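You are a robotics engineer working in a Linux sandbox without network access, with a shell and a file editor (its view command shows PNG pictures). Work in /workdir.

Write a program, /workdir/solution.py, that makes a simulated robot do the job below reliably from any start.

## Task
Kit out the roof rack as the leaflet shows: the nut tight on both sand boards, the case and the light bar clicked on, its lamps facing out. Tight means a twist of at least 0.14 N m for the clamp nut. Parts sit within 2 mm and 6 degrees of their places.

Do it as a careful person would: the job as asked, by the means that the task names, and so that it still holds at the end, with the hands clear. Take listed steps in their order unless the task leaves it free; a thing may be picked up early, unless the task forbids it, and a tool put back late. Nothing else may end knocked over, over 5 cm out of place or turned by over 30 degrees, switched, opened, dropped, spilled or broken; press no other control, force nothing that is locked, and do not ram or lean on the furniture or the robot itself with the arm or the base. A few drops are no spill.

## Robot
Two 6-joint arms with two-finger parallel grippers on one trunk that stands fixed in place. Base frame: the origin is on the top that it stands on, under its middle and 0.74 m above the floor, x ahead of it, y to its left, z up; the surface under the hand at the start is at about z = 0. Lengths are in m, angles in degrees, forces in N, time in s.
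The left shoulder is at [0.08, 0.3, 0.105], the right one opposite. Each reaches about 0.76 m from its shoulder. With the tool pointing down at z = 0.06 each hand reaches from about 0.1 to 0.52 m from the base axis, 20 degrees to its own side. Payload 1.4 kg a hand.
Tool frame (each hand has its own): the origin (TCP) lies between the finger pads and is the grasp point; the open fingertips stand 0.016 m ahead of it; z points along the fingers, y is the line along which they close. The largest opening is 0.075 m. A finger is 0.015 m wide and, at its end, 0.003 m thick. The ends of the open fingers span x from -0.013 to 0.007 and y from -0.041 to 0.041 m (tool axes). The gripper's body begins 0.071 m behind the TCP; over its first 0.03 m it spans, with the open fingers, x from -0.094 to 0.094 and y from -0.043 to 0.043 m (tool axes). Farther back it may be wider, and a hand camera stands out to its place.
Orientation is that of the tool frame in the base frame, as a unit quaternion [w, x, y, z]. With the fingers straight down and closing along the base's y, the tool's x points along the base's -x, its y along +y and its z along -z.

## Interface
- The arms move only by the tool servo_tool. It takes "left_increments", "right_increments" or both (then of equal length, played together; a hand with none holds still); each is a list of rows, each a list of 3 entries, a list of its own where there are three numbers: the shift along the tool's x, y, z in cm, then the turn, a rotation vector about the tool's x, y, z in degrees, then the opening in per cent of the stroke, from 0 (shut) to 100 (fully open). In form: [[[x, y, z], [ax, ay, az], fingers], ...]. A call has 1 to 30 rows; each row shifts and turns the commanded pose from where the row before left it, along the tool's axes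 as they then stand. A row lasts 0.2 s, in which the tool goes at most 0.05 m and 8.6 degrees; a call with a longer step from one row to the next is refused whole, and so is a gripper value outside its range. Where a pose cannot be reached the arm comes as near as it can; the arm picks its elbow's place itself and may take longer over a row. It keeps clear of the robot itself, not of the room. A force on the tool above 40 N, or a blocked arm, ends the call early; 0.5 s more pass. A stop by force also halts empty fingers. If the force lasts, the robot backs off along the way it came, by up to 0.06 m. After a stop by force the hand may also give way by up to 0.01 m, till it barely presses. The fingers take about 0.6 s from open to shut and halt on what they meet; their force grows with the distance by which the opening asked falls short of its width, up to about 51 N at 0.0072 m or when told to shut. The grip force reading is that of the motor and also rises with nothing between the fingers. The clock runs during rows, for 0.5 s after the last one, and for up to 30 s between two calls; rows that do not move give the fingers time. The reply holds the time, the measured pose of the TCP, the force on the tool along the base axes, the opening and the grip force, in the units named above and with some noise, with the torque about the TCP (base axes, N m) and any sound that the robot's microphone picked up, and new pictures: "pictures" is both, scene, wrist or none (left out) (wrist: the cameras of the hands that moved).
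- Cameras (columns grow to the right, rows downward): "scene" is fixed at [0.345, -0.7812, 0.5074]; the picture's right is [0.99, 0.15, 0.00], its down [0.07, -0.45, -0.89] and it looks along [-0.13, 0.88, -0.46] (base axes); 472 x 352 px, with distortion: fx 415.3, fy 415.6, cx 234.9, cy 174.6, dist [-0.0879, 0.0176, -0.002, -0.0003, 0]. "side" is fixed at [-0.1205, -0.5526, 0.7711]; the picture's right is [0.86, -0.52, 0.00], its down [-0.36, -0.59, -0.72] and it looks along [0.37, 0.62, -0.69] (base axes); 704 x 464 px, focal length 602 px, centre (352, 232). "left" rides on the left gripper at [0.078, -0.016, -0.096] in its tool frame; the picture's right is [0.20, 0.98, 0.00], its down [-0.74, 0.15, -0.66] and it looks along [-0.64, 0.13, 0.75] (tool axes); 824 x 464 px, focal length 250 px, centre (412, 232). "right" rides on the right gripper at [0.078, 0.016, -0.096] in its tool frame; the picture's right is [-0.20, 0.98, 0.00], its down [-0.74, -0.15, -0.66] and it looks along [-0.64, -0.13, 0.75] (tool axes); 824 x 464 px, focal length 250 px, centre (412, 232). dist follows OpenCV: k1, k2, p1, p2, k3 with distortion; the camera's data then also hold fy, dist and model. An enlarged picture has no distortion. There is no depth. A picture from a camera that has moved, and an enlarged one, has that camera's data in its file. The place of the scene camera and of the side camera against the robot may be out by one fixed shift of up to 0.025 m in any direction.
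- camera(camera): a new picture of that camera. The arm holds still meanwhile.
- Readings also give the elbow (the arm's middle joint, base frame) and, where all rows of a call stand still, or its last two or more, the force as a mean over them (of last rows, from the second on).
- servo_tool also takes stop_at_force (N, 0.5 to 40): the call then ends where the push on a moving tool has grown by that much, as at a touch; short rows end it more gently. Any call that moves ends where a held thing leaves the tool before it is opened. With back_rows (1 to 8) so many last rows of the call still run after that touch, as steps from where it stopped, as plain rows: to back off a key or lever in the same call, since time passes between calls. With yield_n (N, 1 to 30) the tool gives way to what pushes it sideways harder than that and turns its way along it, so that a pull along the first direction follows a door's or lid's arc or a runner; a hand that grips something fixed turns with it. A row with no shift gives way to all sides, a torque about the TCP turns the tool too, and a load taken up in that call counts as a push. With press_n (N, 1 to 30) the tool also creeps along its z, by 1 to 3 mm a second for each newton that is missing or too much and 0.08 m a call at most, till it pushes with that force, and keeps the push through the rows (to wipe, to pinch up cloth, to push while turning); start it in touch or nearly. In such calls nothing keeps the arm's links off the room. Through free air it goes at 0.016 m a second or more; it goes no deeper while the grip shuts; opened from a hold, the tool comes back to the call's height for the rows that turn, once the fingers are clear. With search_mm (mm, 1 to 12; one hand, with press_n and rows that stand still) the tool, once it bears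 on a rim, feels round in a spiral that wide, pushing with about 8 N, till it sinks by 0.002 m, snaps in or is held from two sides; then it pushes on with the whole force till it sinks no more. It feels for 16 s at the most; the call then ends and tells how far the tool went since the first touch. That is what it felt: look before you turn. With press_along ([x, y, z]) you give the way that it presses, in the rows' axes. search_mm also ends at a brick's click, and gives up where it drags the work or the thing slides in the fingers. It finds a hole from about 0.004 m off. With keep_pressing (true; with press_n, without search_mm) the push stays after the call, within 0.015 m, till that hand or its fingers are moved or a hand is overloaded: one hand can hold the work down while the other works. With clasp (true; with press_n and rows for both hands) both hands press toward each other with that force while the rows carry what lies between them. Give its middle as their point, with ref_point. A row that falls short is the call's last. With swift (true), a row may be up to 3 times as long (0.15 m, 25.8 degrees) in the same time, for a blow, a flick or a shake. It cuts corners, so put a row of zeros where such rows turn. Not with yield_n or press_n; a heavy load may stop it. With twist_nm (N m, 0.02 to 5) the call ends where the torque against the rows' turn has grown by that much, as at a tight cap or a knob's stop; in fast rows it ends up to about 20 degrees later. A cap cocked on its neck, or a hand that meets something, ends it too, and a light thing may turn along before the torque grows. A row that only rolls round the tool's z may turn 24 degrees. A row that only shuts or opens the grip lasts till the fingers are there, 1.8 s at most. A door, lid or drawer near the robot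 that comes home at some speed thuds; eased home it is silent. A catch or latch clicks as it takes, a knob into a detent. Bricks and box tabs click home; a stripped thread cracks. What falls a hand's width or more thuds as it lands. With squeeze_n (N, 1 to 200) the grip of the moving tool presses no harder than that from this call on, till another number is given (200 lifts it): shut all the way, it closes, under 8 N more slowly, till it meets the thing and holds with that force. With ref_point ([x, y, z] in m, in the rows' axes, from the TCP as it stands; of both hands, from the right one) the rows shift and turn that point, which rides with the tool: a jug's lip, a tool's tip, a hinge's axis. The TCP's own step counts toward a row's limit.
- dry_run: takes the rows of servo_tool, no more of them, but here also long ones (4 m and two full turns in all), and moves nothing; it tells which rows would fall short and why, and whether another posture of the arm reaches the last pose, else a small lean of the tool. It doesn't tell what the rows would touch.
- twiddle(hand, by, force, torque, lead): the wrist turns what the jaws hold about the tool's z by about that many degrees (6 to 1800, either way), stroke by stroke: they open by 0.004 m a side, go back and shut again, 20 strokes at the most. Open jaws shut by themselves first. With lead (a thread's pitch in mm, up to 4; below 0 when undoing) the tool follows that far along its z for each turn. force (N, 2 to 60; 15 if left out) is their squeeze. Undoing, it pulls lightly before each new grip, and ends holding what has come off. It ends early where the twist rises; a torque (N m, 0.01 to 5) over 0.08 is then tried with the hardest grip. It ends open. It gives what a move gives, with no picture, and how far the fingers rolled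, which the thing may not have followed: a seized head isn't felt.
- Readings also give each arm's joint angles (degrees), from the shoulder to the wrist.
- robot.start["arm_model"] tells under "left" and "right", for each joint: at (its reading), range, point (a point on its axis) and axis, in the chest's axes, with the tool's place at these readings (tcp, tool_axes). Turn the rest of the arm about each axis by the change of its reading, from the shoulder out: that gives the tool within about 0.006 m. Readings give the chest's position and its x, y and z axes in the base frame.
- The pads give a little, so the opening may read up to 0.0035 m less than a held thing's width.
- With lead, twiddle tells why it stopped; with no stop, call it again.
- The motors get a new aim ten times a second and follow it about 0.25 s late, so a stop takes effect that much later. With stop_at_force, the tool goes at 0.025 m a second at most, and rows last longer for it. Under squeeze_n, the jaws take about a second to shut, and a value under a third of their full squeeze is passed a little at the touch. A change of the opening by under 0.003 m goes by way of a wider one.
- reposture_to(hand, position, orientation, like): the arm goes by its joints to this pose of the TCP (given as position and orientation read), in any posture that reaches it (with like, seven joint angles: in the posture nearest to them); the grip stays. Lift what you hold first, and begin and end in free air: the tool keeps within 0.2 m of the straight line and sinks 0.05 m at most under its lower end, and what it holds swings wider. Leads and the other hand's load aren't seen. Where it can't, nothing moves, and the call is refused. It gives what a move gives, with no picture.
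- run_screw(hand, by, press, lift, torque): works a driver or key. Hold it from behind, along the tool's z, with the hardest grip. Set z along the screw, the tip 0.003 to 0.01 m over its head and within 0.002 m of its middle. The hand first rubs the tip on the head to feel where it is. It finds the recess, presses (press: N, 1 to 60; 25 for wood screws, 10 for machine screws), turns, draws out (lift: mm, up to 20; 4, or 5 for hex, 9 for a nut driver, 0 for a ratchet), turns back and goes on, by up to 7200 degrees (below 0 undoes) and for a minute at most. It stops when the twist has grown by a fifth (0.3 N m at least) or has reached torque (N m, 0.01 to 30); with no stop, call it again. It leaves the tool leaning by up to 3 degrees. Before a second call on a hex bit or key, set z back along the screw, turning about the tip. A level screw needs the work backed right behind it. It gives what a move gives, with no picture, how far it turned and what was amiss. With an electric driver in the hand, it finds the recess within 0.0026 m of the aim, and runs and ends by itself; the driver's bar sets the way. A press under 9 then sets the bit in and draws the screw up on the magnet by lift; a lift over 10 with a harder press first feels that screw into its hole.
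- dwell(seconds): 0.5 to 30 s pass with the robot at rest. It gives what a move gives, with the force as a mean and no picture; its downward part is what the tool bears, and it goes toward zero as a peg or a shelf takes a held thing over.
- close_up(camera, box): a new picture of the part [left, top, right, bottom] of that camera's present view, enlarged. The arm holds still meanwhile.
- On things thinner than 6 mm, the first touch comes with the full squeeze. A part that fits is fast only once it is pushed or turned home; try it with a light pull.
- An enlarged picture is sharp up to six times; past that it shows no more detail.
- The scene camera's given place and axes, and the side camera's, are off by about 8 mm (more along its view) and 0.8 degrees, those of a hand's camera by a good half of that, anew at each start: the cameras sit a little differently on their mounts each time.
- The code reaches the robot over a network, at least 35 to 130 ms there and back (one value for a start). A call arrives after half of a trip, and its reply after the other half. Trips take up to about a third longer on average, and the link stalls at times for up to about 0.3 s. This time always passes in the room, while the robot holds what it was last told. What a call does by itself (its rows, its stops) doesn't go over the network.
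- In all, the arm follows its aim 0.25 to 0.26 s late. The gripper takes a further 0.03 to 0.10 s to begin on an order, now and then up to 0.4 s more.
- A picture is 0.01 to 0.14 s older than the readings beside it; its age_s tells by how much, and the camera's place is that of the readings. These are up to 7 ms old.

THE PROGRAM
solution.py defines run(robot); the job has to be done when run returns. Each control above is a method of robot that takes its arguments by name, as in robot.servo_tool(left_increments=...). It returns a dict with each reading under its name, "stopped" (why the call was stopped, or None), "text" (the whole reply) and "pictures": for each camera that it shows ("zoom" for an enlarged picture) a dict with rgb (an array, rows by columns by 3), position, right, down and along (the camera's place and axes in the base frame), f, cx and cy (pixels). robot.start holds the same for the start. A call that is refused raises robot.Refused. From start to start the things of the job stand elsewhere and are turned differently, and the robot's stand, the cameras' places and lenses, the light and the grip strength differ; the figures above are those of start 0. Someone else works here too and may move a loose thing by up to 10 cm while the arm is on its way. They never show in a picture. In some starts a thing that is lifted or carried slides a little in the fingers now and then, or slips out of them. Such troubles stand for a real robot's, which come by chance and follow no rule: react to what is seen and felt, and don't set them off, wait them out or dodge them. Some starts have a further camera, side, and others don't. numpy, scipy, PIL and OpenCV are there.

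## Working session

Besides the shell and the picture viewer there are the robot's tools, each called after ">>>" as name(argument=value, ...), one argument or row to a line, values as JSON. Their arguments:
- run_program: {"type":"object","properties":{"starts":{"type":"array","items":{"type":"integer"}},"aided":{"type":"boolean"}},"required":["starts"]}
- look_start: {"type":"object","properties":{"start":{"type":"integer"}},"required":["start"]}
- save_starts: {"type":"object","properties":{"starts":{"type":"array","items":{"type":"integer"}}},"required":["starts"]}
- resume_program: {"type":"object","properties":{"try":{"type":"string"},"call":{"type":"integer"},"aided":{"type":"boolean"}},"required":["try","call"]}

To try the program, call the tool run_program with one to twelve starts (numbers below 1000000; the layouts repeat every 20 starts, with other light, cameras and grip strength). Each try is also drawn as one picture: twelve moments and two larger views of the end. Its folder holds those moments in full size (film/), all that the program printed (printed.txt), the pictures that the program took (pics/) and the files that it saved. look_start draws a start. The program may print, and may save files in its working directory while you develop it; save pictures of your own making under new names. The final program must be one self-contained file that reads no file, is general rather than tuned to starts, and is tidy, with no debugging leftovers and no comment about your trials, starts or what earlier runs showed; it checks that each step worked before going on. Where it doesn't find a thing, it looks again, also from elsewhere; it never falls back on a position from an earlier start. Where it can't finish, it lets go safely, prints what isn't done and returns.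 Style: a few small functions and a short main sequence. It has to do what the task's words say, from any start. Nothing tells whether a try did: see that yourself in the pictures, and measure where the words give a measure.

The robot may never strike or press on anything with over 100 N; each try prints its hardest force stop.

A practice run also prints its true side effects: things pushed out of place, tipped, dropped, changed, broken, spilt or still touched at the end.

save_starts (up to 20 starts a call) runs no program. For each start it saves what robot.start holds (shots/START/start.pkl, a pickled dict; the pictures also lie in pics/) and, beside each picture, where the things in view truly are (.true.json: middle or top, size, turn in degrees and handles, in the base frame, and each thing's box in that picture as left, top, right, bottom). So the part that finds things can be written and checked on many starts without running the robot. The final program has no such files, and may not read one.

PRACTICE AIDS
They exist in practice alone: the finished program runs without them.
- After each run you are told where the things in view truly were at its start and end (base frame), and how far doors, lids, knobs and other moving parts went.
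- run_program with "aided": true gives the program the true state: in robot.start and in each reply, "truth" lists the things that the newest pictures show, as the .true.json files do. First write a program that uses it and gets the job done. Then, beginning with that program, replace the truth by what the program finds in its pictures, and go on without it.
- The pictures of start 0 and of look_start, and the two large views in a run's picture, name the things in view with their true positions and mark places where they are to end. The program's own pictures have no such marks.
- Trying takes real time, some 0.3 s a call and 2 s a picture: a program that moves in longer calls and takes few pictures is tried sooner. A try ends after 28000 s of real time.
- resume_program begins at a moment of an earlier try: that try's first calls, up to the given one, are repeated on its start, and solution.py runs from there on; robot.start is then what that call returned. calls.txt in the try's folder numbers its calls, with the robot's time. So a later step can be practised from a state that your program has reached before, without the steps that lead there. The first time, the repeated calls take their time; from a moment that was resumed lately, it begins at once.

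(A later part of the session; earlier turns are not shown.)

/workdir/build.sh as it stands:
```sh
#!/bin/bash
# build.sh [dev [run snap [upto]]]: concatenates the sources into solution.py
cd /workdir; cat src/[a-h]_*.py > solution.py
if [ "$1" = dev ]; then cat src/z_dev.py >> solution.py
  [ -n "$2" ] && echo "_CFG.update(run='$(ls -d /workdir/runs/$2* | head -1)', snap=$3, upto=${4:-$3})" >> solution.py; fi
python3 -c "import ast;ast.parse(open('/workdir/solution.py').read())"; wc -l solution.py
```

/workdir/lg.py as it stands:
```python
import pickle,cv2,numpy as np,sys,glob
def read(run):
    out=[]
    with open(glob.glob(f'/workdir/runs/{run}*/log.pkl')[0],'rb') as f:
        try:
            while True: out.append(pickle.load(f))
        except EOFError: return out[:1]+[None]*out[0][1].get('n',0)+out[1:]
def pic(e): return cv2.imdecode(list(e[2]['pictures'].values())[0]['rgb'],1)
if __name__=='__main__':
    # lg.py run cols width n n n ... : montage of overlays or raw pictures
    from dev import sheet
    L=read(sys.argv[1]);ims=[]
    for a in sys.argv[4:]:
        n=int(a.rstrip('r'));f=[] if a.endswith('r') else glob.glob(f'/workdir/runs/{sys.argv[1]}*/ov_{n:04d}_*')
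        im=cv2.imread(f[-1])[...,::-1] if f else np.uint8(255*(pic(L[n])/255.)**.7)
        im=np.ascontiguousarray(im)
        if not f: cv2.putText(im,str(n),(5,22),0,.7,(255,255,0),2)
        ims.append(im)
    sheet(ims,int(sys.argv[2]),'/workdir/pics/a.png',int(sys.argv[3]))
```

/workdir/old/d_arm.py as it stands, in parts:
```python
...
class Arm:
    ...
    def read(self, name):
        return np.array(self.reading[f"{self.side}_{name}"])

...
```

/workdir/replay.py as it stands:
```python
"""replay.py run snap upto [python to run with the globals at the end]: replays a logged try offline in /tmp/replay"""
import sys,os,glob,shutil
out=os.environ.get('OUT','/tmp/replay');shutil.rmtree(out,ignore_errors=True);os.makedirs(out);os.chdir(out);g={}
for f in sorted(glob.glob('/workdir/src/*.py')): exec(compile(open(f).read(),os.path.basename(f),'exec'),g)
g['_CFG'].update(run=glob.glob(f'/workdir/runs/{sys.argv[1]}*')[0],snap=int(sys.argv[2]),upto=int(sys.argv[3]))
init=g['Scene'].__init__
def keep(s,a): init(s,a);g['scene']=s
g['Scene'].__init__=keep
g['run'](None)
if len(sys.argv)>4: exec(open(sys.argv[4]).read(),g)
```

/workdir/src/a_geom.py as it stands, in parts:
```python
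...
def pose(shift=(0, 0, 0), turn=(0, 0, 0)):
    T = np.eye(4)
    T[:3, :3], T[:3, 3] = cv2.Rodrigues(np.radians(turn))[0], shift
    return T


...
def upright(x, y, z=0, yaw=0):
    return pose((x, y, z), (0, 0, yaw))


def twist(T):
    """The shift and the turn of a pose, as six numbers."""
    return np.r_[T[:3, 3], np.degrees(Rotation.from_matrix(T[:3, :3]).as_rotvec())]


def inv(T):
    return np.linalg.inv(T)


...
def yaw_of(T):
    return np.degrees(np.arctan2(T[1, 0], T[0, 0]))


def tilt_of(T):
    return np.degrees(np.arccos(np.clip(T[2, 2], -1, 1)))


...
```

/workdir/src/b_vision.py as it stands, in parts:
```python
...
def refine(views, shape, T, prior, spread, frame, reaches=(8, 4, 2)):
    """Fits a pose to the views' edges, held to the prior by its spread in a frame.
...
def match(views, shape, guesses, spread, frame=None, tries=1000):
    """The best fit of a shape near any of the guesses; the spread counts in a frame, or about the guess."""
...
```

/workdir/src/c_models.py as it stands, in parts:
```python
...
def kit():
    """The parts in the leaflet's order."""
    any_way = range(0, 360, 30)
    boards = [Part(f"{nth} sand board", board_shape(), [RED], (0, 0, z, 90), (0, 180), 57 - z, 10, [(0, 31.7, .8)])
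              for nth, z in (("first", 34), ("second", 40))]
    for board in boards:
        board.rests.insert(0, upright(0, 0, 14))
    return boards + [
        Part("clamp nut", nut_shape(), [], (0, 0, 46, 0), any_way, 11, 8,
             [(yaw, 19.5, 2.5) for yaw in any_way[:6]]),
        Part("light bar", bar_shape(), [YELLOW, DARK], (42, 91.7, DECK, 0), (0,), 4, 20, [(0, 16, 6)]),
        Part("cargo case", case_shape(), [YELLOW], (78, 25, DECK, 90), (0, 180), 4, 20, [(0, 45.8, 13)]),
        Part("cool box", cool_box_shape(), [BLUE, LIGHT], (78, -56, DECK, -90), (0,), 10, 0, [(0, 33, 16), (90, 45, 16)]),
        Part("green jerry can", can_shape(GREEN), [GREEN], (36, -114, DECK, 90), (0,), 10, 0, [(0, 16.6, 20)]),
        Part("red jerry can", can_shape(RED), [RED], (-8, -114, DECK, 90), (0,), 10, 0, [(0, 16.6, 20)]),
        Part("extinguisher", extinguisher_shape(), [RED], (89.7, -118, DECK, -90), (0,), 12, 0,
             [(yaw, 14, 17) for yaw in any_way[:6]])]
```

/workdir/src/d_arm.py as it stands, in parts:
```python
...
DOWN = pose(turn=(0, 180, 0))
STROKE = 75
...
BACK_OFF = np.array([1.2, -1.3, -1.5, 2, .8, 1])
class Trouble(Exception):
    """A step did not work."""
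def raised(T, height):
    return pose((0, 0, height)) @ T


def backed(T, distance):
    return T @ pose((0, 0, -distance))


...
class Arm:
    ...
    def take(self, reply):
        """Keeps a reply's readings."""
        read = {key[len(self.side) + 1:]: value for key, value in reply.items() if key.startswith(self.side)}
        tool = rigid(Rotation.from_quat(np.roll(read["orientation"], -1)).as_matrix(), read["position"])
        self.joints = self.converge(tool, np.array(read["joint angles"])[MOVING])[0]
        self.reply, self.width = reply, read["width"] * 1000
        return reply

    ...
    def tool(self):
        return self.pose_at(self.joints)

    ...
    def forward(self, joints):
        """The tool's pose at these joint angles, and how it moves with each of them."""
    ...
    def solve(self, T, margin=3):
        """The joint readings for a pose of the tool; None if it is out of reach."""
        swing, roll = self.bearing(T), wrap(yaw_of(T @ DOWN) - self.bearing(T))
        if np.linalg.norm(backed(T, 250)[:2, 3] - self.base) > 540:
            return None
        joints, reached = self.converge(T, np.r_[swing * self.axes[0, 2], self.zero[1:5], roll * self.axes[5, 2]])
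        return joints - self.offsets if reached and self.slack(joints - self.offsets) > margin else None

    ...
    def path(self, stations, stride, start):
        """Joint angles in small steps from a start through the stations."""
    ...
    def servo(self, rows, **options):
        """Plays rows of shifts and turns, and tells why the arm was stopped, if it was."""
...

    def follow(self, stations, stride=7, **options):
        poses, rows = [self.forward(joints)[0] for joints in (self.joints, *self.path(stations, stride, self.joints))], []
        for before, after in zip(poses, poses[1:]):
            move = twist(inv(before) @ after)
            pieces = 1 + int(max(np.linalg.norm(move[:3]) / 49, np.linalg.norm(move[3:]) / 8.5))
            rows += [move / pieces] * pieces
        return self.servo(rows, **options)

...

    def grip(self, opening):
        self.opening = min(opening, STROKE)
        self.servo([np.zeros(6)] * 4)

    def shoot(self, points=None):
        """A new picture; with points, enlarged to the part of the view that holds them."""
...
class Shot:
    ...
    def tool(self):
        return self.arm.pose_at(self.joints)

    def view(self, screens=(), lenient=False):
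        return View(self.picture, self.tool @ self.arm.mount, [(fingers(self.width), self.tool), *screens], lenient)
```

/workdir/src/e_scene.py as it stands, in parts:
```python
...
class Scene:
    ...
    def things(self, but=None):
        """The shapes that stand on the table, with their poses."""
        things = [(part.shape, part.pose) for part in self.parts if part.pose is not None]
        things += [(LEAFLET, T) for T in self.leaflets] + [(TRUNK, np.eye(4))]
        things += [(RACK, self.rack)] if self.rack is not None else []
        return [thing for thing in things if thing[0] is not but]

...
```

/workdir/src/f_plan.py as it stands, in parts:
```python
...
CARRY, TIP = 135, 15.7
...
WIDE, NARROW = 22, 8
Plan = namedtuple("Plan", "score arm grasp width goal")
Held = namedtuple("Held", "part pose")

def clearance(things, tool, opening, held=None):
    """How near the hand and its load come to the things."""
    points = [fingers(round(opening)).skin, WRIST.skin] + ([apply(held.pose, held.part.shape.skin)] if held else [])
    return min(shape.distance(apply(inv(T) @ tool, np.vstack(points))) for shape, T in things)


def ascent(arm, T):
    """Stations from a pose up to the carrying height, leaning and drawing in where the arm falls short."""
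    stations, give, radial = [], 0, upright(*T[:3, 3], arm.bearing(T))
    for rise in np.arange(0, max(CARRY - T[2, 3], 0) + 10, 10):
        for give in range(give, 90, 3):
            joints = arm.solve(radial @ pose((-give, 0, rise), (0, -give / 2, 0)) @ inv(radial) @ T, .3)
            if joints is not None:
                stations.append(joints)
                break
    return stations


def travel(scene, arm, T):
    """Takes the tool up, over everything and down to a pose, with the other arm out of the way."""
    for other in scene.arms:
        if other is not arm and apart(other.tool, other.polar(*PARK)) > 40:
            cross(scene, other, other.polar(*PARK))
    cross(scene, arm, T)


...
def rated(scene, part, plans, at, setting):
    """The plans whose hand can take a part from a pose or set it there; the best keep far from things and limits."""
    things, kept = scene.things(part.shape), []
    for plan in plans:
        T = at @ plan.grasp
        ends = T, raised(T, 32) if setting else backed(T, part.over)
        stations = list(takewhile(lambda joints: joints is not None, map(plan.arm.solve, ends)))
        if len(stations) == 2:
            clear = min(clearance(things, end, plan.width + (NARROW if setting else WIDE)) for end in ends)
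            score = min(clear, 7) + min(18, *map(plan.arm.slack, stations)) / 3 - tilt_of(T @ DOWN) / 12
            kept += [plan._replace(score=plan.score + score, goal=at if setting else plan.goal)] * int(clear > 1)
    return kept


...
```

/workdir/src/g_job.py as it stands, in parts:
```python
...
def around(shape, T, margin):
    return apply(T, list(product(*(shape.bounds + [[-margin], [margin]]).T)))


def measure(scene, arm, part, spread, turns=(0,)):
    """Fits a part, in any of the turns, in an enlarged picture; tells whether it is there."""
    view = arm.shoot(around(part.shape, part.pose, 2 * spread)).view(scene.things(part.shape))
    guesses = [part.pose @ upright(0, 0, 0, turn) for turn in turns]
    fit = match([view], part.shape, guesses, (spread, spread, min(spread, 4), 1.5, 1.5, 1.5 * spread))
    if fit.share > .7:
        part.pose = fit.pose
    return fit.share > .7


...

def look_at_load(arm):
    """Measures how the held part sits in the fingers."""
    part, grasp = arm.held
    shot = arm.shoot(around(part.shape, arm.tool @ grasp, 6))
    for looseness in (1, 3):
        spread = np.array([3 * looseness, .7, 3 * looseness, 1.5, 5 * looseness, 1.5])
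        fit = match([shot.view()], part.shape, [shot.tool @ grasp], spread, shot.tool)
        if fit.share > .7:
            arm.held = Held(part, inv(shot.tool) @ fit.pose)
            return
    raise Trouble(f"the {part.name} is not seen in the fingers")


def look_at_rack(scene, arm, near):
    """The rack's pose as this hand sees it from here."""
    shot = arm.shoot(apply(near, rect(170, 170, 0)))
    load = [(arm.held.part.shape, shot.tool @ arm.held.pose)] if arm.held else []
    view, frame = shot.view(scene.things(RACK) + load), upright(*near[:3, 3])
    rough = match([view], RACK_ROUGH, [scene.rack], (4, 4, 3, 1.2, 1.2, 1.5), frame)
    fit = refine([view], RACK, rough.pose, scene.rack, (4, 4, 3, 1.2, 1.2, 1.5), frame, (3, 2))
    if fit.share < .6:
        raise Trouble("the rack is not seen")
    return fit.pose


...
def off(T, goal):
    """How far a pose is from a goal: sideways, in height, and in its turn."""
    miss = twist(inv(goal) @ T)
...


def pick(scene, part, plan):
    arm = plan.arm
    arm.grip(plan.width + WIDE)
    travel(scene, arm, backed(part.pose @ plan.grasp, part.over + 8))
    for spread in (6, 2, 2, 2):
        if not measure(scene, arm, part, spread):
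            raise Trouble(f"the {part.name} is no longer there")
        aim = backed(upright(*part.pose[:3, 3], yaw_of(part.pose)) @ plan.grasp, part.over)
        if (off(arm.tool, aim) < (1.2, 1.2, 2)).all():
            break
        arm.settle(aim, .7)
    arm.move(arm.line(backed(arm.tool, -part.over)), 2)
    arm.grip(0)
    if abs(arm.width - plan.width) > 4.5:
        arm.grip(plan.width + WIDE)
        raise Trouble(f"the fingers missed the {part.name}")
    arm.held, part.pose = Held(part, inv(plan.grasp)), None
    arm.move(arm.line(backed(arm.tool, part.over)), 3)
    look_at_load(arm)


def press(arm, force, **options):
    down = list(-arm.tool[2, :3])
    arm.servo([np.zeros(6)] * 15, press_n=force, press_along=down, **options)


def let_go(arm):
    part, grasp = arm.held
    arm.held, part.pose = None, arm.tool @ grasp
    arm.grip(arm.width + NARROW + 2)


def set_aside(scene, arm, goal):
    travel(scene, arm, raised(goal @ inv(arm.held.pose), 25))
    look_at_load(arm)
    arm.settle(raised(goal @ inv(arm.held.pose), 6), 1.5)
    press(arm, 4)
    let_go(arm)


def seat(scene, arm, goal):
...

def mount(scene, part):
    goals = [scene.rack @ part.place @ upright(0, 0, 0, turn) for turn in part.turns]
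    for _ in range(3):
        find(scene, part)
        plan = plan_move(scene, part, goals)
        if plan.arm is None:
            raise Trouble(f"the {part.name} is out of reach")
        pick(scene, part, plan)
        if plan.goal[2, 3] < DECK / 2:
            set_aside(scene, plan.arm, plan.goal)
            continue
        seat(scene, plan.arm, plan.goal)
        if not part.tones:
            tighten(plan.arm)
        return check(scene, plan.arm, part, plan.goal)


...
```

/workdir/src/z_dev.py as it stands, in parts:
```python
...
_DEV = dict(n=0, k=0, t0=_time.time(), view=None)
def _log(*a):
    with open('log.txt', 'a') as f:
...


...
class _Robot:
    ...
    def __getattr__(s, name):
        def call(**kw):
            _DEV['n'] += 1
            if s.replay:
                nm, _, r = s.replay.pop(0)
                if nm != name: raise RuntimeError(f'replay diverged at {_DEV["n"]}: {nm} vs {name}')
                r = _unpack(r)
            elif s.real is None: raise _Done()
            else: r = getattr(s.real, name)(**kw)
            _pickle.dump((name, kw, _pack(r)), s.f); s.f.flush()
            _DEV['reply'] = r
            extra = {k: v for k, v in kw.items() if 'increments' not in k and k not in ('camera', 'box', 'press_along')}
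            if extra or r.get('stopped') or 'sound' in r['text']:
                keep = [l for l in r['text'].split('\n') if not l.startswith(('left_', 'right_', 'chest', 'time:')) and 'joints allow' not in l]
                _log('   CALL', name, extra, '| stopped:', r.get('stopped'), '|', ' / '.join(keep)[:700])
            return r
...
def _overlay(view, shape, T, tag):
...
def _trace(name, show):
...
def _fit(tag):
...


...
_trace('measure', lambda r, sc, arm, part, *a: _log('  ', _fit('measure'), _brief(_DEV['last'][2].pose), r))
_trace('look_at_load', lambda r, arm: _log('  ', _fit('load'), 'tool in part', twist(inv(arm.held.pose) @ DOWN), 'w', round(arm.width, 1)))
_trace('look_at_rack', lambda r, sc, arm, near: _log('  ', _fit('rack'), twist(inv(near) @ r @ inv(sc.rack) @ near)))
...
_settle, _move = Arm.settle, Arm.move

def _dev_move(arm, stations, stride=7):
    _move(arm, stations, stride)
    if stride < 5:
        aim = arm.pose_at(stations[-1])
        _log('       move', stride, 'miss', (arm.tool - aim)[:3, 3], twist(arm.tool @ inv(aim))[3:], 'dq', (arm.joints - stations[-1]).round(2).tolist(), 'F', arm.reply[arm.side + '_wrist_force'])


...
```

View /workdir/pics/a.jpg

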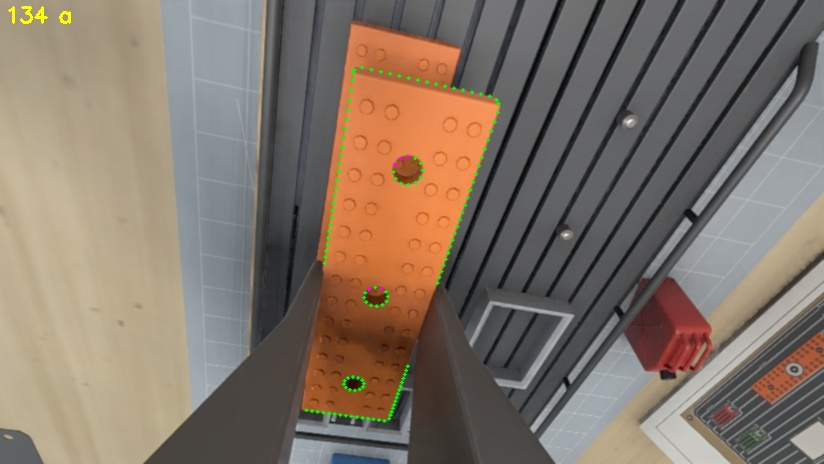

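```bash
cd /workdir && python3 - <<'E'
s=open('src/d_arm.py').read()
old=s[s.index("    def follow(self"):s.index("    def grip(self")]
new='''    def move(self, stations, stride=8, start=None):
        """Moves the command as from the start, by default the present joints, through the stations."""
        if any(joints is None for joints in stations):
            raise Trouble("a pose is out of reach")
        start, rows = self.joints if start is None else start, []
        poses = [self.forward(joints)[0] for joints in (start, *self.path(stations, stride, start))]
        for before, after in zip(poses, poses[1:]):
            move = twist(inv(before) @ after)
            pieces = 1 + int(max(np.linalg.norm(move[:3]) / 49, np.linalg.norm(move[3:]) / 8.5))
            rows += [move / pieces] * pieces
        if stopped := self.servo(rows):
            raise Trouble(f"the {self.side} arm was stopped: {stopped}")

    def line(self, T):
        """Stations along the straight way to a pose, as far as the arm reaches."""
        move = twist(inv(self.tool) @ T)
        shares = np.linspace(0, 1, 2 + int(np.linalg.norm(move[:3]) / 15))[1:]
        stations = (self.solve(self.tool @ pose(move[:3] * share, move[3:] * share), .3) for share in shares)
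        return list(takewhile(lambda joints: joints is not None, stations)) or [None]

    def withdraw(self, T):
        """Goes straight to a pose above, making up for what the joints' friction holds back."""
        for _ in range(2):
            if T[2, 3] - self.tool[2, 3] > 9:
                self.move(self.line(T), 3)

    def settle(self, T, tolerance):
        """Brings the tool over a pose, coming down the same way each time so that the joints' friction acts alike."""
        goal = self.solve(T, .3)
        if goal is None:
            raise Trouble("a pose is out of reach")
        back = np.clip(goal + BACK_OFF, *(self.limits + (.3, -.3)).T)
        for trust in (1, 1, .6, .5, .4, .4):
            self.move([back, back, goal], 1.5, goal + trust * (self.joints - goal))
            if np.linalg.norm((self.tool - T)[:3, 3] * (1, 1, .3)) < tolerance:
                break

'''
s=s.replace(old,new)
s=s.replace("self.servo([np.zeros(6)] * 4)","self.servo([np.zeros(6)] * 3)")
open('src/d_arm.py','w').write(s)

s=open('src/f_plan.py').read()
s=s.replace("for rise in np.arange(0, max(CARRY - T[2, 3], 0) + 10, 10):","for rise in np.arange(0, max(CARRY - T[2, 3], 0) + 15, 20):")
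open('src/f_plan.py','w').write(s)

s=open('src/g_job.py').read()
old=s[s.index("def look_at_load(arm):"):s.index("def look_at_rack")]
new='''def look_at_load(arm):
    """Measures how the held part sits in the fingers, where it may have slid."""
    part, grasp = arm.held
    shot = arm.shoot(around(part.shape, arm.tool @ grasp, 6))
    views, spread, random = [shot.view(lenient=True)], np.array([3, .7, 3, 1.5, 5, 1.5]), np.random.default_rng(0)
    best = refine(views, part.shape, shot.tool @ grasp, shot.tool @ grasp, spread, shot.tool, (4, 3, 2))
    for looseness in np.linspace(.3, 3, 80):
        if best.share > .95 - looseness / 20:
            break
        guess = shot.tool @ pose(*(random.normal(size=6) * spread * (1, 0, 1, 0, 1, 0) * looseness).reshape(2, 3)) @ grasp
        best = max(best, match(views, part.shape, [guess], spread, shot.tool, 100),
                   refine(views, part.shape, guess, guess, spread, shot.tool), key=evidence)
    if best.share < .65:
        raise Trouble(f"the {part.name} is not seen in the fingers")
    arm.held = Held(part, inv(shot.tool) @ best.pose)


'''
s=s.replace(old,new)
s=s.replace("""    view = arm.shoot(around(part.shape, part.pose, 2 * spread)).view(scene.things(part.shape))""","""    view = arm.shoot(around(part.shape, part.pose, 2 * spread + 3)).view(scene.things(part.shape), spread < 4)""")
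old=s[s.index("def pick(scene"):s.index("def mount(scene")]
new='''def pick(scene, part, plan):
    arm = plan.arm
    arm.opening = min(plan.width + WIDE, STROKE)
    travel(scene, arm, backed(part.pose @ plan.grasp, part.over + 8))
    for spread in (6, 2, 2):
        if not measure(scene, arm, part, spread):
            raise Trouble(f"the {part.name} is no longer there")
        aim = backed(upright(*part.pose[:3, 3], yaw_of(part.pose)) @ plan.grasp, part.over)
        if (off(arm.tool, aim) < (1.3, 2.5, 2)).all():
            break
        arm.settle(aim, 1)
    arm.move(arm.line(backed(aim, -part.over)), 2, arm.solve(backed(aim, (inv(arm.tool) @ aim)[2, 3]), 0))
    arm.grip(0)
    if abs(arm.width - plan.width) > 4.5:
        arm.grip(plan.width + WIDE)
        raise Trouble(f"the fingers missed the {part.name}")
    arm.held, part.pose = Held(part, inv(plan.grasp)), None
    arm.move(arm.line(backed(arm.tool, part.over + 8)), 3)
    look_at_load(arm)


def press(arm, force, rows, **options):
    arm.servo([np.zeros(6)] * rows, press_n=force, press_along=(-arm.tool[2, :3]).tolist(), **options)


def let_go(scene, arm):
    """Opens the fingers as far as there is room, and takes the hand up."""
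    (part, grasp), arm.held, things = arm.held, None, scene.things()
    openings = [min(arm.width + gap, STROKE) for gap in (WIDE, 18, 14, NARROW + 2)]
    part.pose = arm.tool @ grasp
    arm.grip(next((width for width in openings if clearance(things, arm.tool, width) > 2.5), openings[-1]))
    arm.withdraw(raised(arm.tool, part.over + 12))


def set_aside(scene, arm, goal):
    travel(scene, arm, raised(goal @ inv(arm.held.pose), 25))
    look_at_load(arm)
    arm.settle(raised(goal @ inv(arm.held.pose), 7), 2)
    press(arm, 3, 10)
    let_go(scene, arm)


def align(scene, arm, place):
    """Brings the held part just above its mount, and tells where its place truly is."""
    part = arm.held.part
    goal = scene.rack @ place
    travel(scene, arm, raised(goal @ inv(arm.held.pose), part.entry + 14))
    for look in range(4):
        look_at_load(arm)
        goal = look_at_rack(scene, arm, goal) @ place
        above = goal @ upright(0, 0, part.entry + 4)
        before = off(arm.tool @ arm.held.pose, above)
        if (before > (1, 3, 1.5)).any():
            arm.settle(above @ inv(arm.held.pose), .8)
        if (before < (3, 6, 3)).all() and (off(arm.tool @ arm.held.pose, above) < (1.2, 4, 1.5)).all():
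            break
    return goal


def seat(scene, arm, place):
    part = arm.held.part
    goal = align(scene, arm, place)
    press(arm, part.press, 12)
    if off(arm.tool @ arm.held.pose, goal)[1] > 2.5:
        press(arm, part.press, 8, search_mm=3)
    off(arm.tool @ arm.held.pose, goal)


def tighten(arm):
    for _ in range(4):
        arm.take(arm.robot.twiddle(hand=arm.side, by=1800, force=15, torque=.2, lead=1.25))
        if arm.reply["stopped"]:
            break


def check(scene, arm, part, place):
    goal = look_at_rack(scene, arm, scene.rack @ place) @ place
    part.pose = goal
    if not measure(scene, arm, part, 2) or (off(part.pose, goal) > (1.8, 1.5, 5)).any():
        raise Trouble(f"the {part.name} does not sit in its place")
    part.pose, part.done = scene.rack @ place, True


'''
s=s.replace(old,new)
s=s.replace("""        seat(scene, plan.arm, plan.goal)
        if not part.tones:
            tighten(plan.arm)
        return check(scene, plan.arm, part, plan.goal)""","""        place = inv(scene.rack) @ plan.goal
        seat(scene, plan.arm, place)
        if not part.tones:
            tighten(plan.arm)
        let_go(scene, plan.arm)
        return check(scene, plan.arm, part, place)""")
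open('src/g_job.py','w').write(s)

s=open('src/c_models.py').read()
s=s.replace("(0,), 10, 0, [","(0,), 10, 5, [").replace("(0,), 12, 0,","(0,), 12, 5,").replace("57 - z, 10,","57 - z, 6,").replace("any_way, 11, 8,","any_way, 11, 5,")
open('src/c_models.py','w').write(s)
s=open('src/z_dev.py').read()
s=s.replace("""def _dev_move(arm, stations, stride=7):
    _move(arm, stations, stride)""","""def _dev_move(arm, stations, stride=8, start=None):
    _move(arm, stations, stride, start)""")
s=s.replace(""", twist(arm.tool @ inv(aim))[3:], 'dq', (arm.joints - stations[-1]).round(2).tolist(), 'F', arm.reply[arm.side + '_wrist_force'])""",""")""")
s=s.replace("_log('   CALL', name, extra,","_log('   CALL', name, extra, 't', r.get('time'), [(r[h + '_position'], r[h + '_wrist_force']) for h in ('left', 'right') if h + '_increments' in kw or kw.get('hand') == h],")
open('src/z_dev.py','w').write(s)
E
sed -i 's/    if off(arm.tool @ arm.held.pose, goal)\[1\] > 2.5:/    if off(arm.tool @ arm.held.pose, goal)[1] > 2.5 and part.tones:/' src/g_job.py
python3 replay.py 010 118 124; cat /tmp/replay/log.txt | cut -c1-200; ./build.sh dev 010 118
```

```text
Traceback (most recent call last):
  File "z_dev.py", line 146, in run
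  File "g_job.py", line 223, in run
  File "z_dev.py", line 130, in mount
  File "g_job.py", line 206, in mount
  File "z_dev.py", line 78, in outer
  File "g_job.py", line 121, in pick
  File "z_dev.py", line 78, in outer
  File "g_job.py", line 43, in measure
  File "d_arm.py", line 169, in shoot
  File "z_dev.py", line 50, in call
RuntimeError: replay diverged at 123: servo_tool vs close_up

[118|1s] #### MOUNT second sand board
[121|2s]    measure share 0.99 n 148 [289.3 313.3  11.    0.6  -1.5 160.9] True
[121|2s]  = inspect True
[121|2s] PLAN second sand board [289.3 313.3  11.    0.6  -1.5 160.9] 22.4 ('left', array([  0. ,  -0. ,  16.5,   0. ,  -0. , 180. ]), array([285.5,  36.6,  40. ,   0. ,   0. ,  89.2]))
[123|2s] Traceback (most recent call last):
  File "z_dev.py", line 146, in run
  File "g_job.py", line 223, in run
  File "z_dev.py", line 130, in mount
  File "g_job.py", line 206, in mount
  File "z_dev.py", line 78, in outer
  File "g_job.py", line 121, in pick
  File "z_dev.py", line 78, in outer
  File "g_job.py", line 43, in measure
  File "d_arm.py", line 169, in shoot
  File "z_dev.py", line 50, in call
RuntimeError: replay diverged at 123: servo_tool vs close_up

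[123|2s] END
1275 solution.py
```

>>> resume_program(
  try="010_start40",
  call=118,
  aided=true,
)

```text
start 40: the program ran to its end; ended at 396 s after 58 calls; force stops 0; side effects: none; picture: runs/011_start40/film.png
truly, at the start (base frame, m): sand board middle [0.297, 0.311, 0.017], turned -18.0 degrees; sand board middle [0.279, 0.256, 0.017], turned -18.0 degrees; model jerry can middle [0.447, -0.009, 0.024], turned 104.0 degrees; model jerry can middle [0.393, -0.25, 0.024], turned -67.0 degrees; model extinguisher middle [0.501, -0.27, 0.022], turned -62.0 degrees; model cool box middle [0.327, -0.2, 0.016], turned -1.0 degrees; clamp nut middle [0.122, 0.054, 0.006], turned 157.0 degrees; model cargo case middle [0.245, -0.274, 0.015], turned -170.0 degrees; light bar middle [0.457, 0.157, 0.011], turned -169.0 degrees; board rest middle [0.288, 0.283, 0.007], turned -18.0 degrees; spur gear middle [0.351, 0.422, 0.02], turned -90.0 degrees; output gear middle [0.275, 0.422, 0.027], turned -90.0 degrees; gear block middle [0.313, 0.46, 0.006], turned -90.0 degrees; input gear middle [0.351, 0.498, 0.032], turned -90.0 degrees; idler gear middle [0.275, 0.498, 0.027], turned -90.0 degrees; thumb nut middle [0.423, 0.53, 0.006], turned -90.0 degrees
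truly, at the end (base frame, m): sand board middle [0.288, 0.034, 0.043], turned -90.0 degrees; sand board middle [0.288, 0.035, 0.037], turned -90.0 degrees; model jerry can middle [0.393, -0.25, 0.024], turned -67.0 degrees; model extinguisher middle [0.501, -0.27, 0.022], turned -62.0 degrees; model cool box middle [0.327, -0.2, 0.016], turned -1.0 degrees; clamp nut middle [0.288, 0.035, 0.058], turned 34.0 degrees; model cargo case middle [0.245, -0.274, 0.015], turned -170.0 degrees; light bar middle [0.457, 0.157, 0.011], turned -169.0 degrees; board rest middle [0.288, 0.283, 0.007], turned -18.0 degrees; roof rack leaflet middle [0.611, 0.1, 0.133], turned -93.0 degrees; orange t-shirt middle [0.2, -0.753, 0.026]; output gear middle [0.275, 0.422, 0.027], turned -90.0 degrees; spur gear middle [0.351, 0.422, 0.02], turned -90.0 degrees; gear block middle [0.313, 0.46, 0.006], turned -90.0 degrees
the clamp nut does not sit in its place
```

```bash
cd /workdir && cut -c1-520 runs/011_start40/log.txt; head -2 runs/011_start40/calls.txt; tail -2 runs/011_start40/calls.txt
```

```text
[118|314s] #### MOUNT second sand board
[121|322s]    measure share 0.99 n 150 [289.4 313.8  10.6   0.7  -1.3 160.9] True
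[121|322s]  = inspect True
[121|322s] PLAN second sand board [289.4 313.8  10.6   0.7  -1.3 160.9] 22.4 ('left', array([  0. ,  -0. ,  16.5,   0. ,  -0. , 180. ]), array([285.5,  36.6,  40. ,   0. ,   0. ,  89.2]))
[123|327s]    measure share 1.00 n 138 [289.8 311.2  11.3   1.2  -1.1 160.6] True
[123|327s]      off [ 2.7  0.8 -5.1 -0.8  0.6 -1.6]
[124|328s]        move 1.5 miss [1.8 1.3 1.4]
[125|330s]        move 1.5 miss [ 0.2  0.3 -0.2]
[126|331s]    measure share 0.98 n 133 [289.7 312.1  11.5   1.2  -1.5 160.9] True
[126|331s]      off [-0.4 -0.7  0.1 -0.1  0.   0.5]
[127|333s]        move 2 miss [ 0.5 -0.5 -0.8]
[129|336s]        move 3 miss [-3.3 -0.1 -8.8]
[130|338s]    load share 0.97 n 102 tool in part [ -0.   -0.1  15.5   1.4  -0.2 179.6] w 31.3
[130|338s]  = pick 
[132|346s]    load share 0.67 n 67 tool in part [  0.1  -0.   16.1   0.5  -1.1 179.7] w 31.3
[133|350s]    rack share 0.94 n 424 [-0.8  1.   1.7  0.   0.4 -0.1]
[133|350s]      off [-1.4 -0.3 19.7 -1.7  1.4  0.5]
[134|353s]        move 1.5 miss [0.8 0.7 0.6]
[135|356s]        move 1.5 miss [0.8 0.2 0.1]
[136|359s]        move 1.5 miss [0.3 0.1 0.8]
[137|362s]    load share 0.75 n 77 tool in part [ -0.2  -0.3  15.4   1.2  -2.  179.5] w 31.3
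[138|366s]    rack share 0.91 n 413 [-0.9  0.7  1.2  0.2  0.3  0.2]
[138|366s]      off [ 0.6  1.2  2.3 -0.6 -0.5  0.1]
[139|370s]        move 1.5 miss [ 1.   0.7 -1.3]
[140|373s]        move 1.5 miss [ 0.2 -0.2 -1.3]
[140|373s]      off [-0.2 -0.1 -1.3  0.2  0.   0. ]
[141|378s]    CALL servo_tool {'press_n': 6} t 302.0 [([0.289, 0.0289, 0.0739], [1.1, -4.3, 8.2])] | stopped: None | 
[141|378s]      off [-1.  -1.  16.3 -0.   0.3  0. ]
[142|404s]    CALL servo_tool {'press_n': 6, 'search_mm': 3} t 318.8 [([0.2887, 0.0281, 0.0736], [-0.7, -0.6, 9.4])] | stopped: None | the left tool went since the first touch: [-0.0001, -0.0002, 0.0]
[142|404s]      off [-1.7 -1.  16.  -1.  -0.  -0.2]
[142|404s]  = seat 
[144|407s]        move 3 miss [  1.   -5.7 -19. ]
[145|408s]        move 3 miss [ -1.1   0.2 -10.2]
[146|410s]    rack share 0.89 n 460 [0.2 0.5 2.4 0.1 0.3 0.1]
[147|413s]    measure share 0.93 n 123 [284.6  37.9  43.8   0.2  -0.7  89.3] True
[147|413s]      off [ 1.   0.4  1.4 -0.4 -0.9  0. ]
[147|413s]  = check 
[147|413s] #### MOUNT clamp nut
[150|421s]    measure share 0.81 n 85 [119.8  53.7   0.9   0.2  -0.    1.5] True
[150|421s]  = inspect True
[150|423s] PLAN clamp nut [119.8  53.7   0.9   0.2  -0.    1.5] 21.3 ('left', array([ -0. ,   0. ,  18.2,  -0. ,  -0. , -30. ]), array([ 285.5,   36.6,   46. ,   -0. ,   -0. , -120.8]))
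[152|430s]    measure share 0.80 n 80 [120.2  54.    0.5   0.1  -0.2   3. ] True
[152|430s]      off [ 0.1 -0.9 -9.3 -0.6 -0.1  1.9]
[153|432s]        move 1.5 miss [ 1.1  1.7 -0.7]
[154|433s]        move 1.5 miss [ 0.5 -0.4  0.7]
[155|435s]    measure share 0.80 n 79 [120.   54.2   0.8   0.   -0.1   2.8] True
[155|435s]      off [-0.6 -0.6 -0.3  0.1  0.3 -0.2]
[156|436s]        move 2 miss [-0.2  0.5  0.5]
[158|439s]        move 3 miss [-1.2  4.9 -8.1]
[159|441s]    load share 0.10 n 7 tool in part [  1.   -0.6  16.6   0.2  -0.1 -30. ] w 18.8
[159|441s]  = pick 
[161|455s]    load share 0.19 n 14 tool in part [  0.6  -0.4  17.   -0.   -0.5 -30. ] w 18.8
[162|461s]    rack share 0.86 n 605 [ 0.4 -0.7  1.5  0.  -0.4  0. ]
[162|461s]      off [ 2.8  0.5 18.6  1.5 -0.3  0.2]
[163|465s]        move 1.5 miss [ 1.6 -0.4 -0. ]
[164|468s]        move 1.5 miss [ 0.6  0.4 -2.4]
[165|471s]        move 1.5 miss [-0.1 -0.  -0.6]
[166|474s]    load share 0.31 n 25 tool in part [  0.8  -0.5  16.7   0.1  -0.2 -30. ] w 18.8
[167|478s]    rack share 0.83 n 556 [ 0.9 -1.2  1.2  0.1 -0.4  0. ]
[167|478s]      off [-0.3 -1.3  0.3 -0.3 -0.4 -0.2]
[168|481s]        move 1.5 miss [ 1.2 -0.9 -0.2]
[169|484s]        move 1.5 miss [ 0.4 -1.   0.3]
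[170|488s]        move 1.5 miss [ 0.3  0.5 -1.3]
[170|488s]      off [-0.6 -0.  -1.3 -0.2  0.   0.2]
[171|492s]    CALL servo_tool {'press_n': 5} t 369.3 [([0.2888, 0.0305, 0.072], [1.1, -4.3, 6.9])] | stopped: None | 
[171|493s]      off [-0.4  2.1  5.5  0.2 -0.1  0.2]
[171|493s]      off [-0.4  2.1  5.5  0.2 -0.1  0.2]
[171|493s]  = seat 
[172|519s]    CALL twiddle {'hand': 'left', 'by': 1800, 'force': 15, 'torque': 0.2, 'lead': 1.25} t 392.1 [([0.2855, 0.0294, 0.0673], [2.7, -0.7, 1.4])] | stopped: the arm has no room for the strokes | fingers rolled: 3.0 / strokes: 3 / stopped: the arm has no room for the strokes
[172|519s]  = tighten 
[174|524s]        move 3 miss [-2.3  1.7 -7.4]
[175|526s]    rack share 0.85 n 591 [ 2.4 -1.9  1.7 -0.  -0.4 -0.2]
[176|529s]    measure share 0.78 n 77 [ 281.9   35.4   53.    -0.9   -0.1 -121.3] True
[176|529s]      off [ 0.5 -0.5  5.4 -0.3 -0.3 -0.3]
[176|529s]   ! check the clamp nut does not sit in its place
[176|529s] END
1 3.7 s servo_tool
2 6.8 s servo_tool
175 395.0 s close_up
176 395.7 s close_up
```

```bash
cd /workdir && python3 -c "
from lg import *
L=read('011')
for n in (171,172): print(n,[l for l in L[n][2]['text'].split('\n') if not l.startswith(('right','chest'))])
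print(L[172][2].keys())
"; python3 lg.py 011 3 600 137 147 155 166r 167 176
```

```text
171 ['time: 369.3', 'left_position: [0.2888, 0.0305, 0.072]', 'left_orientation: [0.011, 0.963, 0.269, 0.012]', 'left_wrist_force: [1.1, -4.3, 6.9]', 'left_mean force: [0.21, -3.31, 5.73]', 'left_torque: [0.24, 0.14, 0.05]', 'left_width: 0.0188', 'left_grasp_force: 50.5', 'left_joint angles: [57.3, 16.4, 0.0, 98.1, 63.9, 91.0, -91.5]', 'left_elbow: [0.1127, 0.2204, 0.3572]', "left joints allow a turn about the tool's z of: [20.0, -220.0]"]
172 ['time: 392.1', 'left_position: [0.2855, 0.0294, 0.0673]', 'left_orientation: [0.001, 0.999, 0.047, 0.014]', 'left_wrist_force: [2.7, -0.7, 1.4]', 'left_torque: [0.01, 0.07, 0.03]', 'left_width: 0.0188', 'left_grasp_force: 12.1', 'left_joint angles: [57.2, 13.1, 0.0, 103.5, 62.5, 91.3, -117.4]', 'left_elbow: [0.1051, 0.2339, 0.3618]', 'fingers rolled: 3.0', 'strokes: 3', 'stopped: the arm has no room for the strokes']
dict_keys(['stopped', 'text', 'time', 'left_position', 'left_orientation', 'left_wrist_force', 'left_torque', 'left_width', 'left_grasp_force', 'left_joint angles', 'left_elbow', 'right_position', 'right_orientation', 'right_wrist_force', 'right_torque', 'right_width', 'right_grasp_force', 'right_joint angles', 'right_elbow', 'chest position', 'chest axes', 'fingers rolled', 'strokes', 'truth', 'pictures'])
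```

View /workdir/pics/a.png

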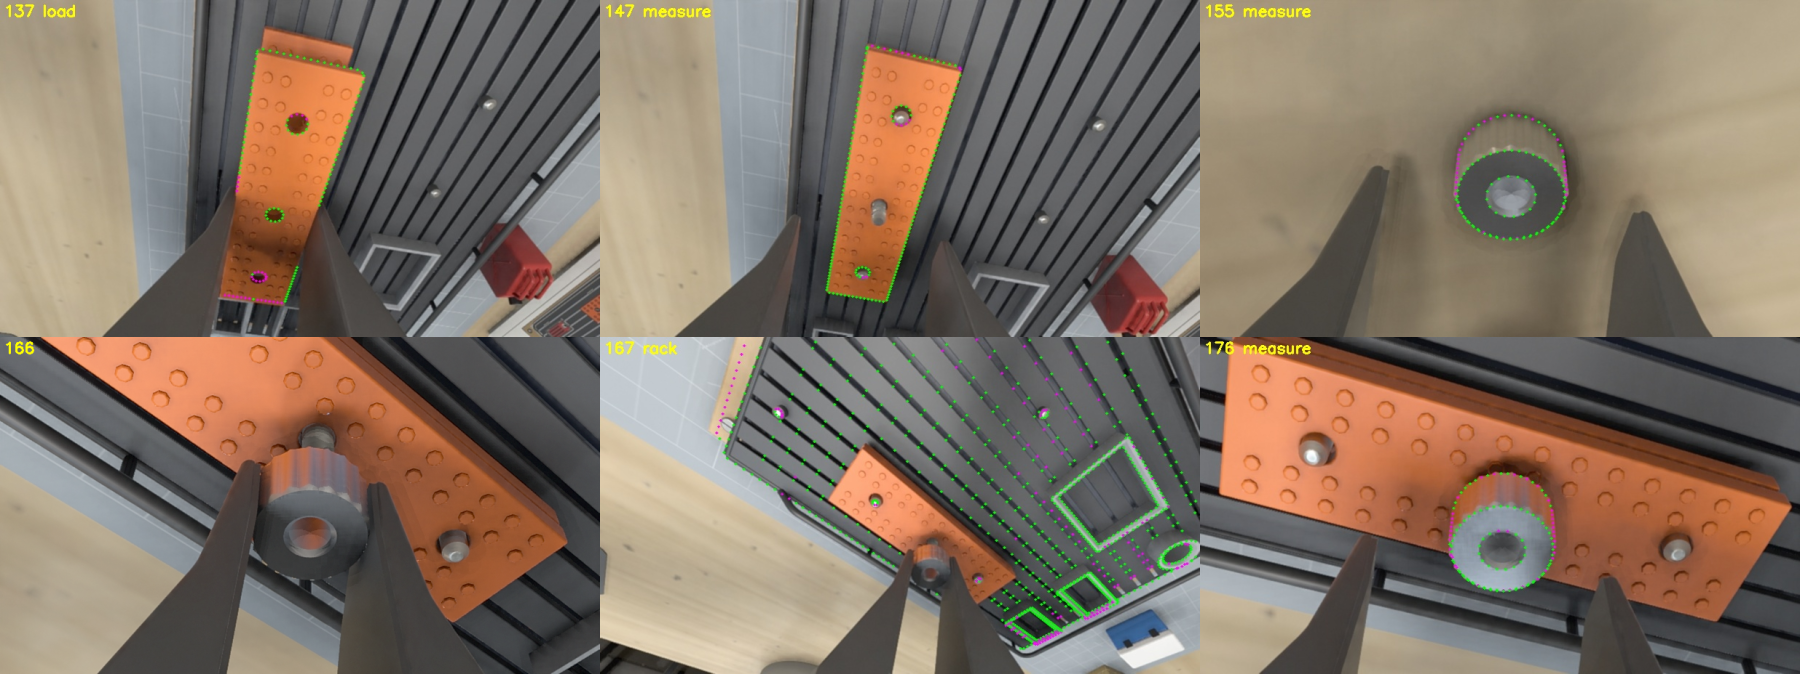

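```bash
cd /workdir && python3 - <<'E'
s=open('src/f_plan.py').read()
s=s.replace("""            score = min(clear, 7) + min(18, *map(plan.arm.slack, stations)) / 3 - tilt_of(T @ DOWN) / 12
""","""            strain = tilt_of(T @ DOWN) / 12 + (stations[0][5] / 100) ** 2
            score = min(clear, 7) + min(18, *map(plan.arm.slack, stations)) / 3 - strain
""")
open('src/f_plan.py','w').write(s)
s=open('src/g_job.py').read()
s=s.replace("""        if best.share > .95 - looseness / 20:
            break""","""        if best.share > arm.held.share - .05 - looseness / 15:
            break""")
s=s.replace("arm.held = Held(part, inv(shot.tool) @ best.pose)","arm.held = Held(part, inv(shot.tool) @ best.pose, best.share)")
s=s.replace("part, grasp = arm.held\n","part, grasp, _ = arm.held\n").replace("(part, grasp), arm.held, things","(part, grasp, _), arm.held, things")
s=s.replace("Held(part, inv(plan.grasp)), None","Held(part, inv(plan.grasp), .9), None")
s=s.replace("""    for _ in range(4):
        arm.take(arm.robot.twiddle""","""    for _ in range(3):
        arm.take(arm.robot.twiddle""")
s=s.replace("search_mm=3)","search_mm=8)")
s=s.replace("""    if off(arm.tool @ arm.held.pose, goal)[1] > 2.5 and part.tones:
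""","""    if off(arm.tool @ arm.held.pose, goal)[1] > 2.5 and part.tones:
        press(arm, max(part.press, 15), 8)
    if off(arm.tool @ arm.held.pose, goal)[1] > 2.5 and part.tones:
""")
open('src/g_job.py','w').write(s)
s=open('src/f_plan.py').read()
s=s.replace('"part pose")','"part pose share")')
open('src/f_plan.py','w').write(s)
s=open('src/z_dev.py').read()
s=s.replace("""_trace('look_at_load', lambda r, arm: _log('  ', _fit('load'), 'tool in part',""","""def _load(arm):
    _overlay(_DEV['last'][0], arm.held.part.shape, arm.tool @ arm.held.pose, 'load'); return f'load share {arm.held.share:.2f}'


_trace('look_at_load', lambda r, arm: _log('  ', _load(arm), 'tool in part',""")
open('src/z_dev.py','w').write(s)
E
python3 replay.py 011 147 160; cut -c1-200 /tmp/replay/log.txt | grep -v move; ./build.sh dev 011 147
```

```text
Traceback (most recent call last):
  File "z_dev.py", line 150, in run
  File "g_job.py", line 225, in run
  File "z_dev.py", line 134, in mount
  File "g_job.py", line 208, in mount
  File "z_dev.py", line 78, in outer
  File "g_job.py", line 126, in pick
  File "d_arm.py", line 152, in settle
  File "z_dev.py", line 117, in _dev_move
  File "d_arm.py", line 129, in move
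  File "d_arm.py", line 112, in servo
  File "z_dev.py", line 50, in call
RuntimeError: replay diverged at 159: close_up vs servo_tool

[147|1s] #### MOUNT clamp nut
[150|2s]    measure share 0.81 n 85 [119.8  53.7   0.9   0.2  -0.    1.5] True
[150|2s]  = inspect True
[150|3s] PLAN clamp nut [119.8  53.7   0.9   0.2  -0.    1.5] 20.5 ('left', array([  0. ,   0. ,  18.2,  -0. ,  -0. , -90. ]), array([285.5,  36.6,  46. ,   0. ,   0. , -60.8]))
[152|3s]    measure share 0.80 n 80 [120.2  54.    0.5   0.1  -0.2   3. ] True
[152|3s]      off [ -0.7  -0.5  -9.3  -0.6   0.2 -58.1]
[155|4s]    measure share 0.80 n 79 [120.   54.2   0.8   0.   -0.1   2.8] True
[155|4s]      off [ -0.8   0.2  -0.3   0.2   0.2 -60.2]
[159|4s] Traceback (most recent call last):
  File "z_dev.py", line 150, in run
  File "g_job.py", line 225, in run
  File "z_dev.py", line 134, in mount
  File "g_job.py", line 208, in mount
  File "z_dev.py", line 78, in outer
  File "g_job.py", line 126, in pick
  File "d_arm.py", line 152, in settle
  File "d_arm.py", line 112, in servo
  File "z_dev.py", line 50, in call
RuntimeError: replay diverged at 159: close_up vs servo_tool

[159|4s] END
1282 solution.py
```

>>> resume_program(
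  try="011_start40",
  call=147,
  aided=true,
)

```text
start 40: the program ran to its end; ended at 399 s after 35 calls; force stops 0; side effects: none; picture: runs/012_start40/film.png
truly, at the start (base frame, m): sand board middle [0.297, 0.311, 0.017], turned -18.0 degrees; sand board middle [0.279, 0.256, 0.017], turned -18.0 degrees; model jerry can middle [0.447, -0.009, 0.024], turned 104.0 degrees; model jerry can middle [0.393, -0.25, 0.024], turned -67.0 degrees; model extinguisher middle [0.501, -0.27, 0.022], turned -62.0 degrees; model cool box middle [0.327, -0.2, 0.016], turned -1.0 degrees; clamp nut middle [0.122, 0.054, 0.006], turned 157.0 degrees; model cargo case middle [0.245, -0.274, 0.015], turned -170.0 degrees; light bar middle [0.457, 0.157, 0.011], turned -169.0 degrees; board rest middle [0.288, 0.283, 0.007], turned -18.0 degrees; spur gear middle [0.351, 0.422, 0.02], turned -90.0 degrees; output gear middle [0.275, 0.422, 0.027], turned -90.0 degrees; gear block middle [0.313, 0.46, 0.006], turned -90.0 degrees; input gear middle [0.351, 0.498, 0.032], turned -90.0 degrees; idler gear middle [0.275, 0.498, 0.027], turned -90.0 degrees; thumb nut middle [0.423, 0.53, 0.006], turned -90.0 degrees
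truly, at the end (base frame, m): sand board middle [0.288, 0.035, 0.043], turned -90.0 degrees; sand board middle [0.288, 0.035, 0.037], turned -90.0 degrees; model jerry can middle [0.447, -0.009, 0.024], turned 104.0 degrees; model jerry can middle [0.393, -0.25, 0.024], turned -67.0 degrees; model extinguisher middle [0.501, -0.27, 0.022], turned -62.0 degrees; model cool box middle [0.327, -0.2, 0.016], turned -1.0 degrees; clamp nut middle [0.288, 0.035, 0.058], turned 92.0 degrees; model cargo case middle [0.245, -0.274, 0.015], turned -170.0 degrees; light bar middle [0.457, 0.157, 0.011], turned -169.0 degrees; board rest middle [0.288, 0.283, 0.007], turned -18.0 degrees; roof rack leaflet middle [0.611, 0.1, 0.133], turned -93.0 degrees; orange t-shirt middle [0.2, -0.753, 0.026]; output gear middle [0.275, 0.422, 0.027], turned -90.0 degrees; spur gear middle [0.351, 0.422, 0.02], turned -90.0 degrees; gear block middle [0.313, 0.46, 0.006], turned -90.0 degrees
the clamp nut does not sit in its place
```

```bash
cd /workdir && cut -c1-420 runs/012_start40/log.txt | tail -32;  python3 -c "
from lg import *
L=read('012')
for n,e in enumerate(L):
  if e and e[0]=='twiddle':
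    for k in (n-1,n): print(k,[l for l in L[k][2]['text'].split('\n') if not l.startswith(('right','chest'))])
"
```

```text
[160|121s]        move 1.5 miss [ 1.9  1.4 -1.6]
[161|123s]        move 1.5 miss [-0.1 -0.1 -0.4]
[162|124s]        move 2 miss [-0.  -0.7  2. ]
[164|127s]        move 3 miss [-0.4  3.4 -8.6]
[165|129s]    load share 0.84 tool in part [  0.   -1.2  19.2   0.2   0.2 -90. ] w 18.5
[165|129s]  = pick 
[167|138s]    load share 0.84 tool in part [ -0.   -0.9  19.6   0.1   0.3 -89.9] w 18.5
[168|140s]    rack share 0.88 n 644 [-0.4 -0.8  1.2 -0.4 -0.2  0. ]
[168|140s]      off [ 2.8 -0.8 19.6  0.1 -1.4  0.2]
[169|143s]        move 1.5 miss [ 1.5 -0.5 -1.3]
[170|146s]        move 1.5 miss [-0.8  0.3 -1.3]
[171|148s]        move 1.5 miss [-0.3  0.9 -2.5]
[172|151s]        move 1.5 miss [-0.5 -0.6 -0.2]
[173|152s]    load share 0.81 tool in part [ -0.1  -1.1  19.2   0.    0.3 -89.9] w 18.5
[174|155s]    rack share 0.84 n 581 [-0.6 -1.3  1.3 -0.3 -0.3  0.1]
[174|155s]      off [-0.6 -1.3  0.4 -0.1 -0.4 -0.3]
[175|157s]        move 1.5 miss [ 2.5 -0.   3.1]
[176|159s]        move 1.5 miss [-0.1 -0.2 -0.1]
[176|159s]      off [ 0.  -0.3 -0.1 -0.2  0.1  0.1]
[177|162s]    CALL servo_tool {'press_n': 5} t 371.7 [([0.2883, 0.0301, 0.0743], [0.2, -3.2, 5.9])] | stopped: None | 
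[177|162s]      off [ 1.9  0.8  5.2 -0.1 -0.2  0.1]
[177|162s]      off [ 1.9  0.8  5.2 -0.1 -0.2  0.1]
[177|162s]      off [ 1.9  0.8  5.2 -0.1 -0.2  0.1]
[177|162s]  = seat 
[178|187s]    CALL twiddle {'hand': 'left', 'by': 1800, 'force': 15, 'torque': 0.2, 'lead': 1.25} t 395.5 [([0.2841, 0.0295, 0.0678], [2.6, -1.9, 0.8])] | stopped: the arm has no room for the strokes | fingers rolled: 3.0 / strokes: 3 / stopped: the arm has no room for the strokes
[178|187s]  = tighten 
[180|193s]        move 3 miss [-0.3  1.3 -5.4]
[181|195s]    rack share 0.85 n 581 [-0.8 -3.1  1.6 -0.4 -0.1 -0.3]
[182|197s]    measure share 0.77 n 77 [281.8  35.7  53.1  -0.6   0.3 -60.6] True
[182|197s]      off [-0.2 -0.6  5.5 -0.2  0.1  0.4]
[182|197s]   ! check the clamp nut does not sit in its place
[182|197s] END
177 ['time: 371.7', 'left_position: [0.2883, 0.0301, 0.0743]', 'left_orientation: [0.008, 0.963, 0.269, 0.014]', 'left_wrist_force: [0.2, -3.2, 5.9]', 'left_mean force: [0.04, -2.23, 5.74]', 'left_torque: [0.2, 0.15, 0.04]', 'left_width: 0.0185', 'left_grasp_force: 51.6', 'left_joint angles: [57.5, 16.6, 0.0, 97.3, 64.8, 91.3, -91.2]', 'left_elbow: [0.1107, 0.219, 0.3564]', "left joints allow a turn about the tool's z of: [20.0, -220.0]"]
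178 ['time: 395.5', 'left_position: [0.2841, 0.0295, 0.0678]', 'left_orientation: [-0.011, 0.999, 0.046, 0.007]', 'left_wrist_force: [2.6, -1.9, 0.8]', 'left_torque: [-0.05, 0.09, 0.01]', 'left_width: 0.0193', 'left_grasp_force: 14.0', 'left_joint angles: [57.4, 14.2, 0.0, 101.9, 64.6, 91.3, -117.3]', 'left_elbow: [0.1057, 0.2306, 0.3605]', 'fingers rolled: 3.0', 'strokes: 3', 'stopped: the arm has no room for the strokes']
```

```bash
cd /workdir && cat > solution.py <<'E'
import numpy as np
def show(tag,r):
    print(tag,r['time'],r['left_position'],r['left_joint angles'],r['left_wrist_force'],r['left_torque'],r['left_width'],[l for l in r['text'].split('\n') if not l.startswith(('right','chest','left_','time'))])
def nut(robot):
    r=robot.camera(camera='left');print('  nut',[(t['centre'],t.get('yaw')) for t in r.get('truth',[]) if t['name']=='clamp nut'])
def run(robot):
    show('open',robot.servo_tool(left_increments=[[[0,0,0],[0,0,0],55]]*3+[[[0,0,-.1],[0,0,-8],55]]*12))
    nut(robot)
    for k in range(3):
        show('tw',robot.twiddle(hand='left',by=720,force=15,torque=.2,lead=1.25))
        nut(robot)
E
```

```text
(no output)
```

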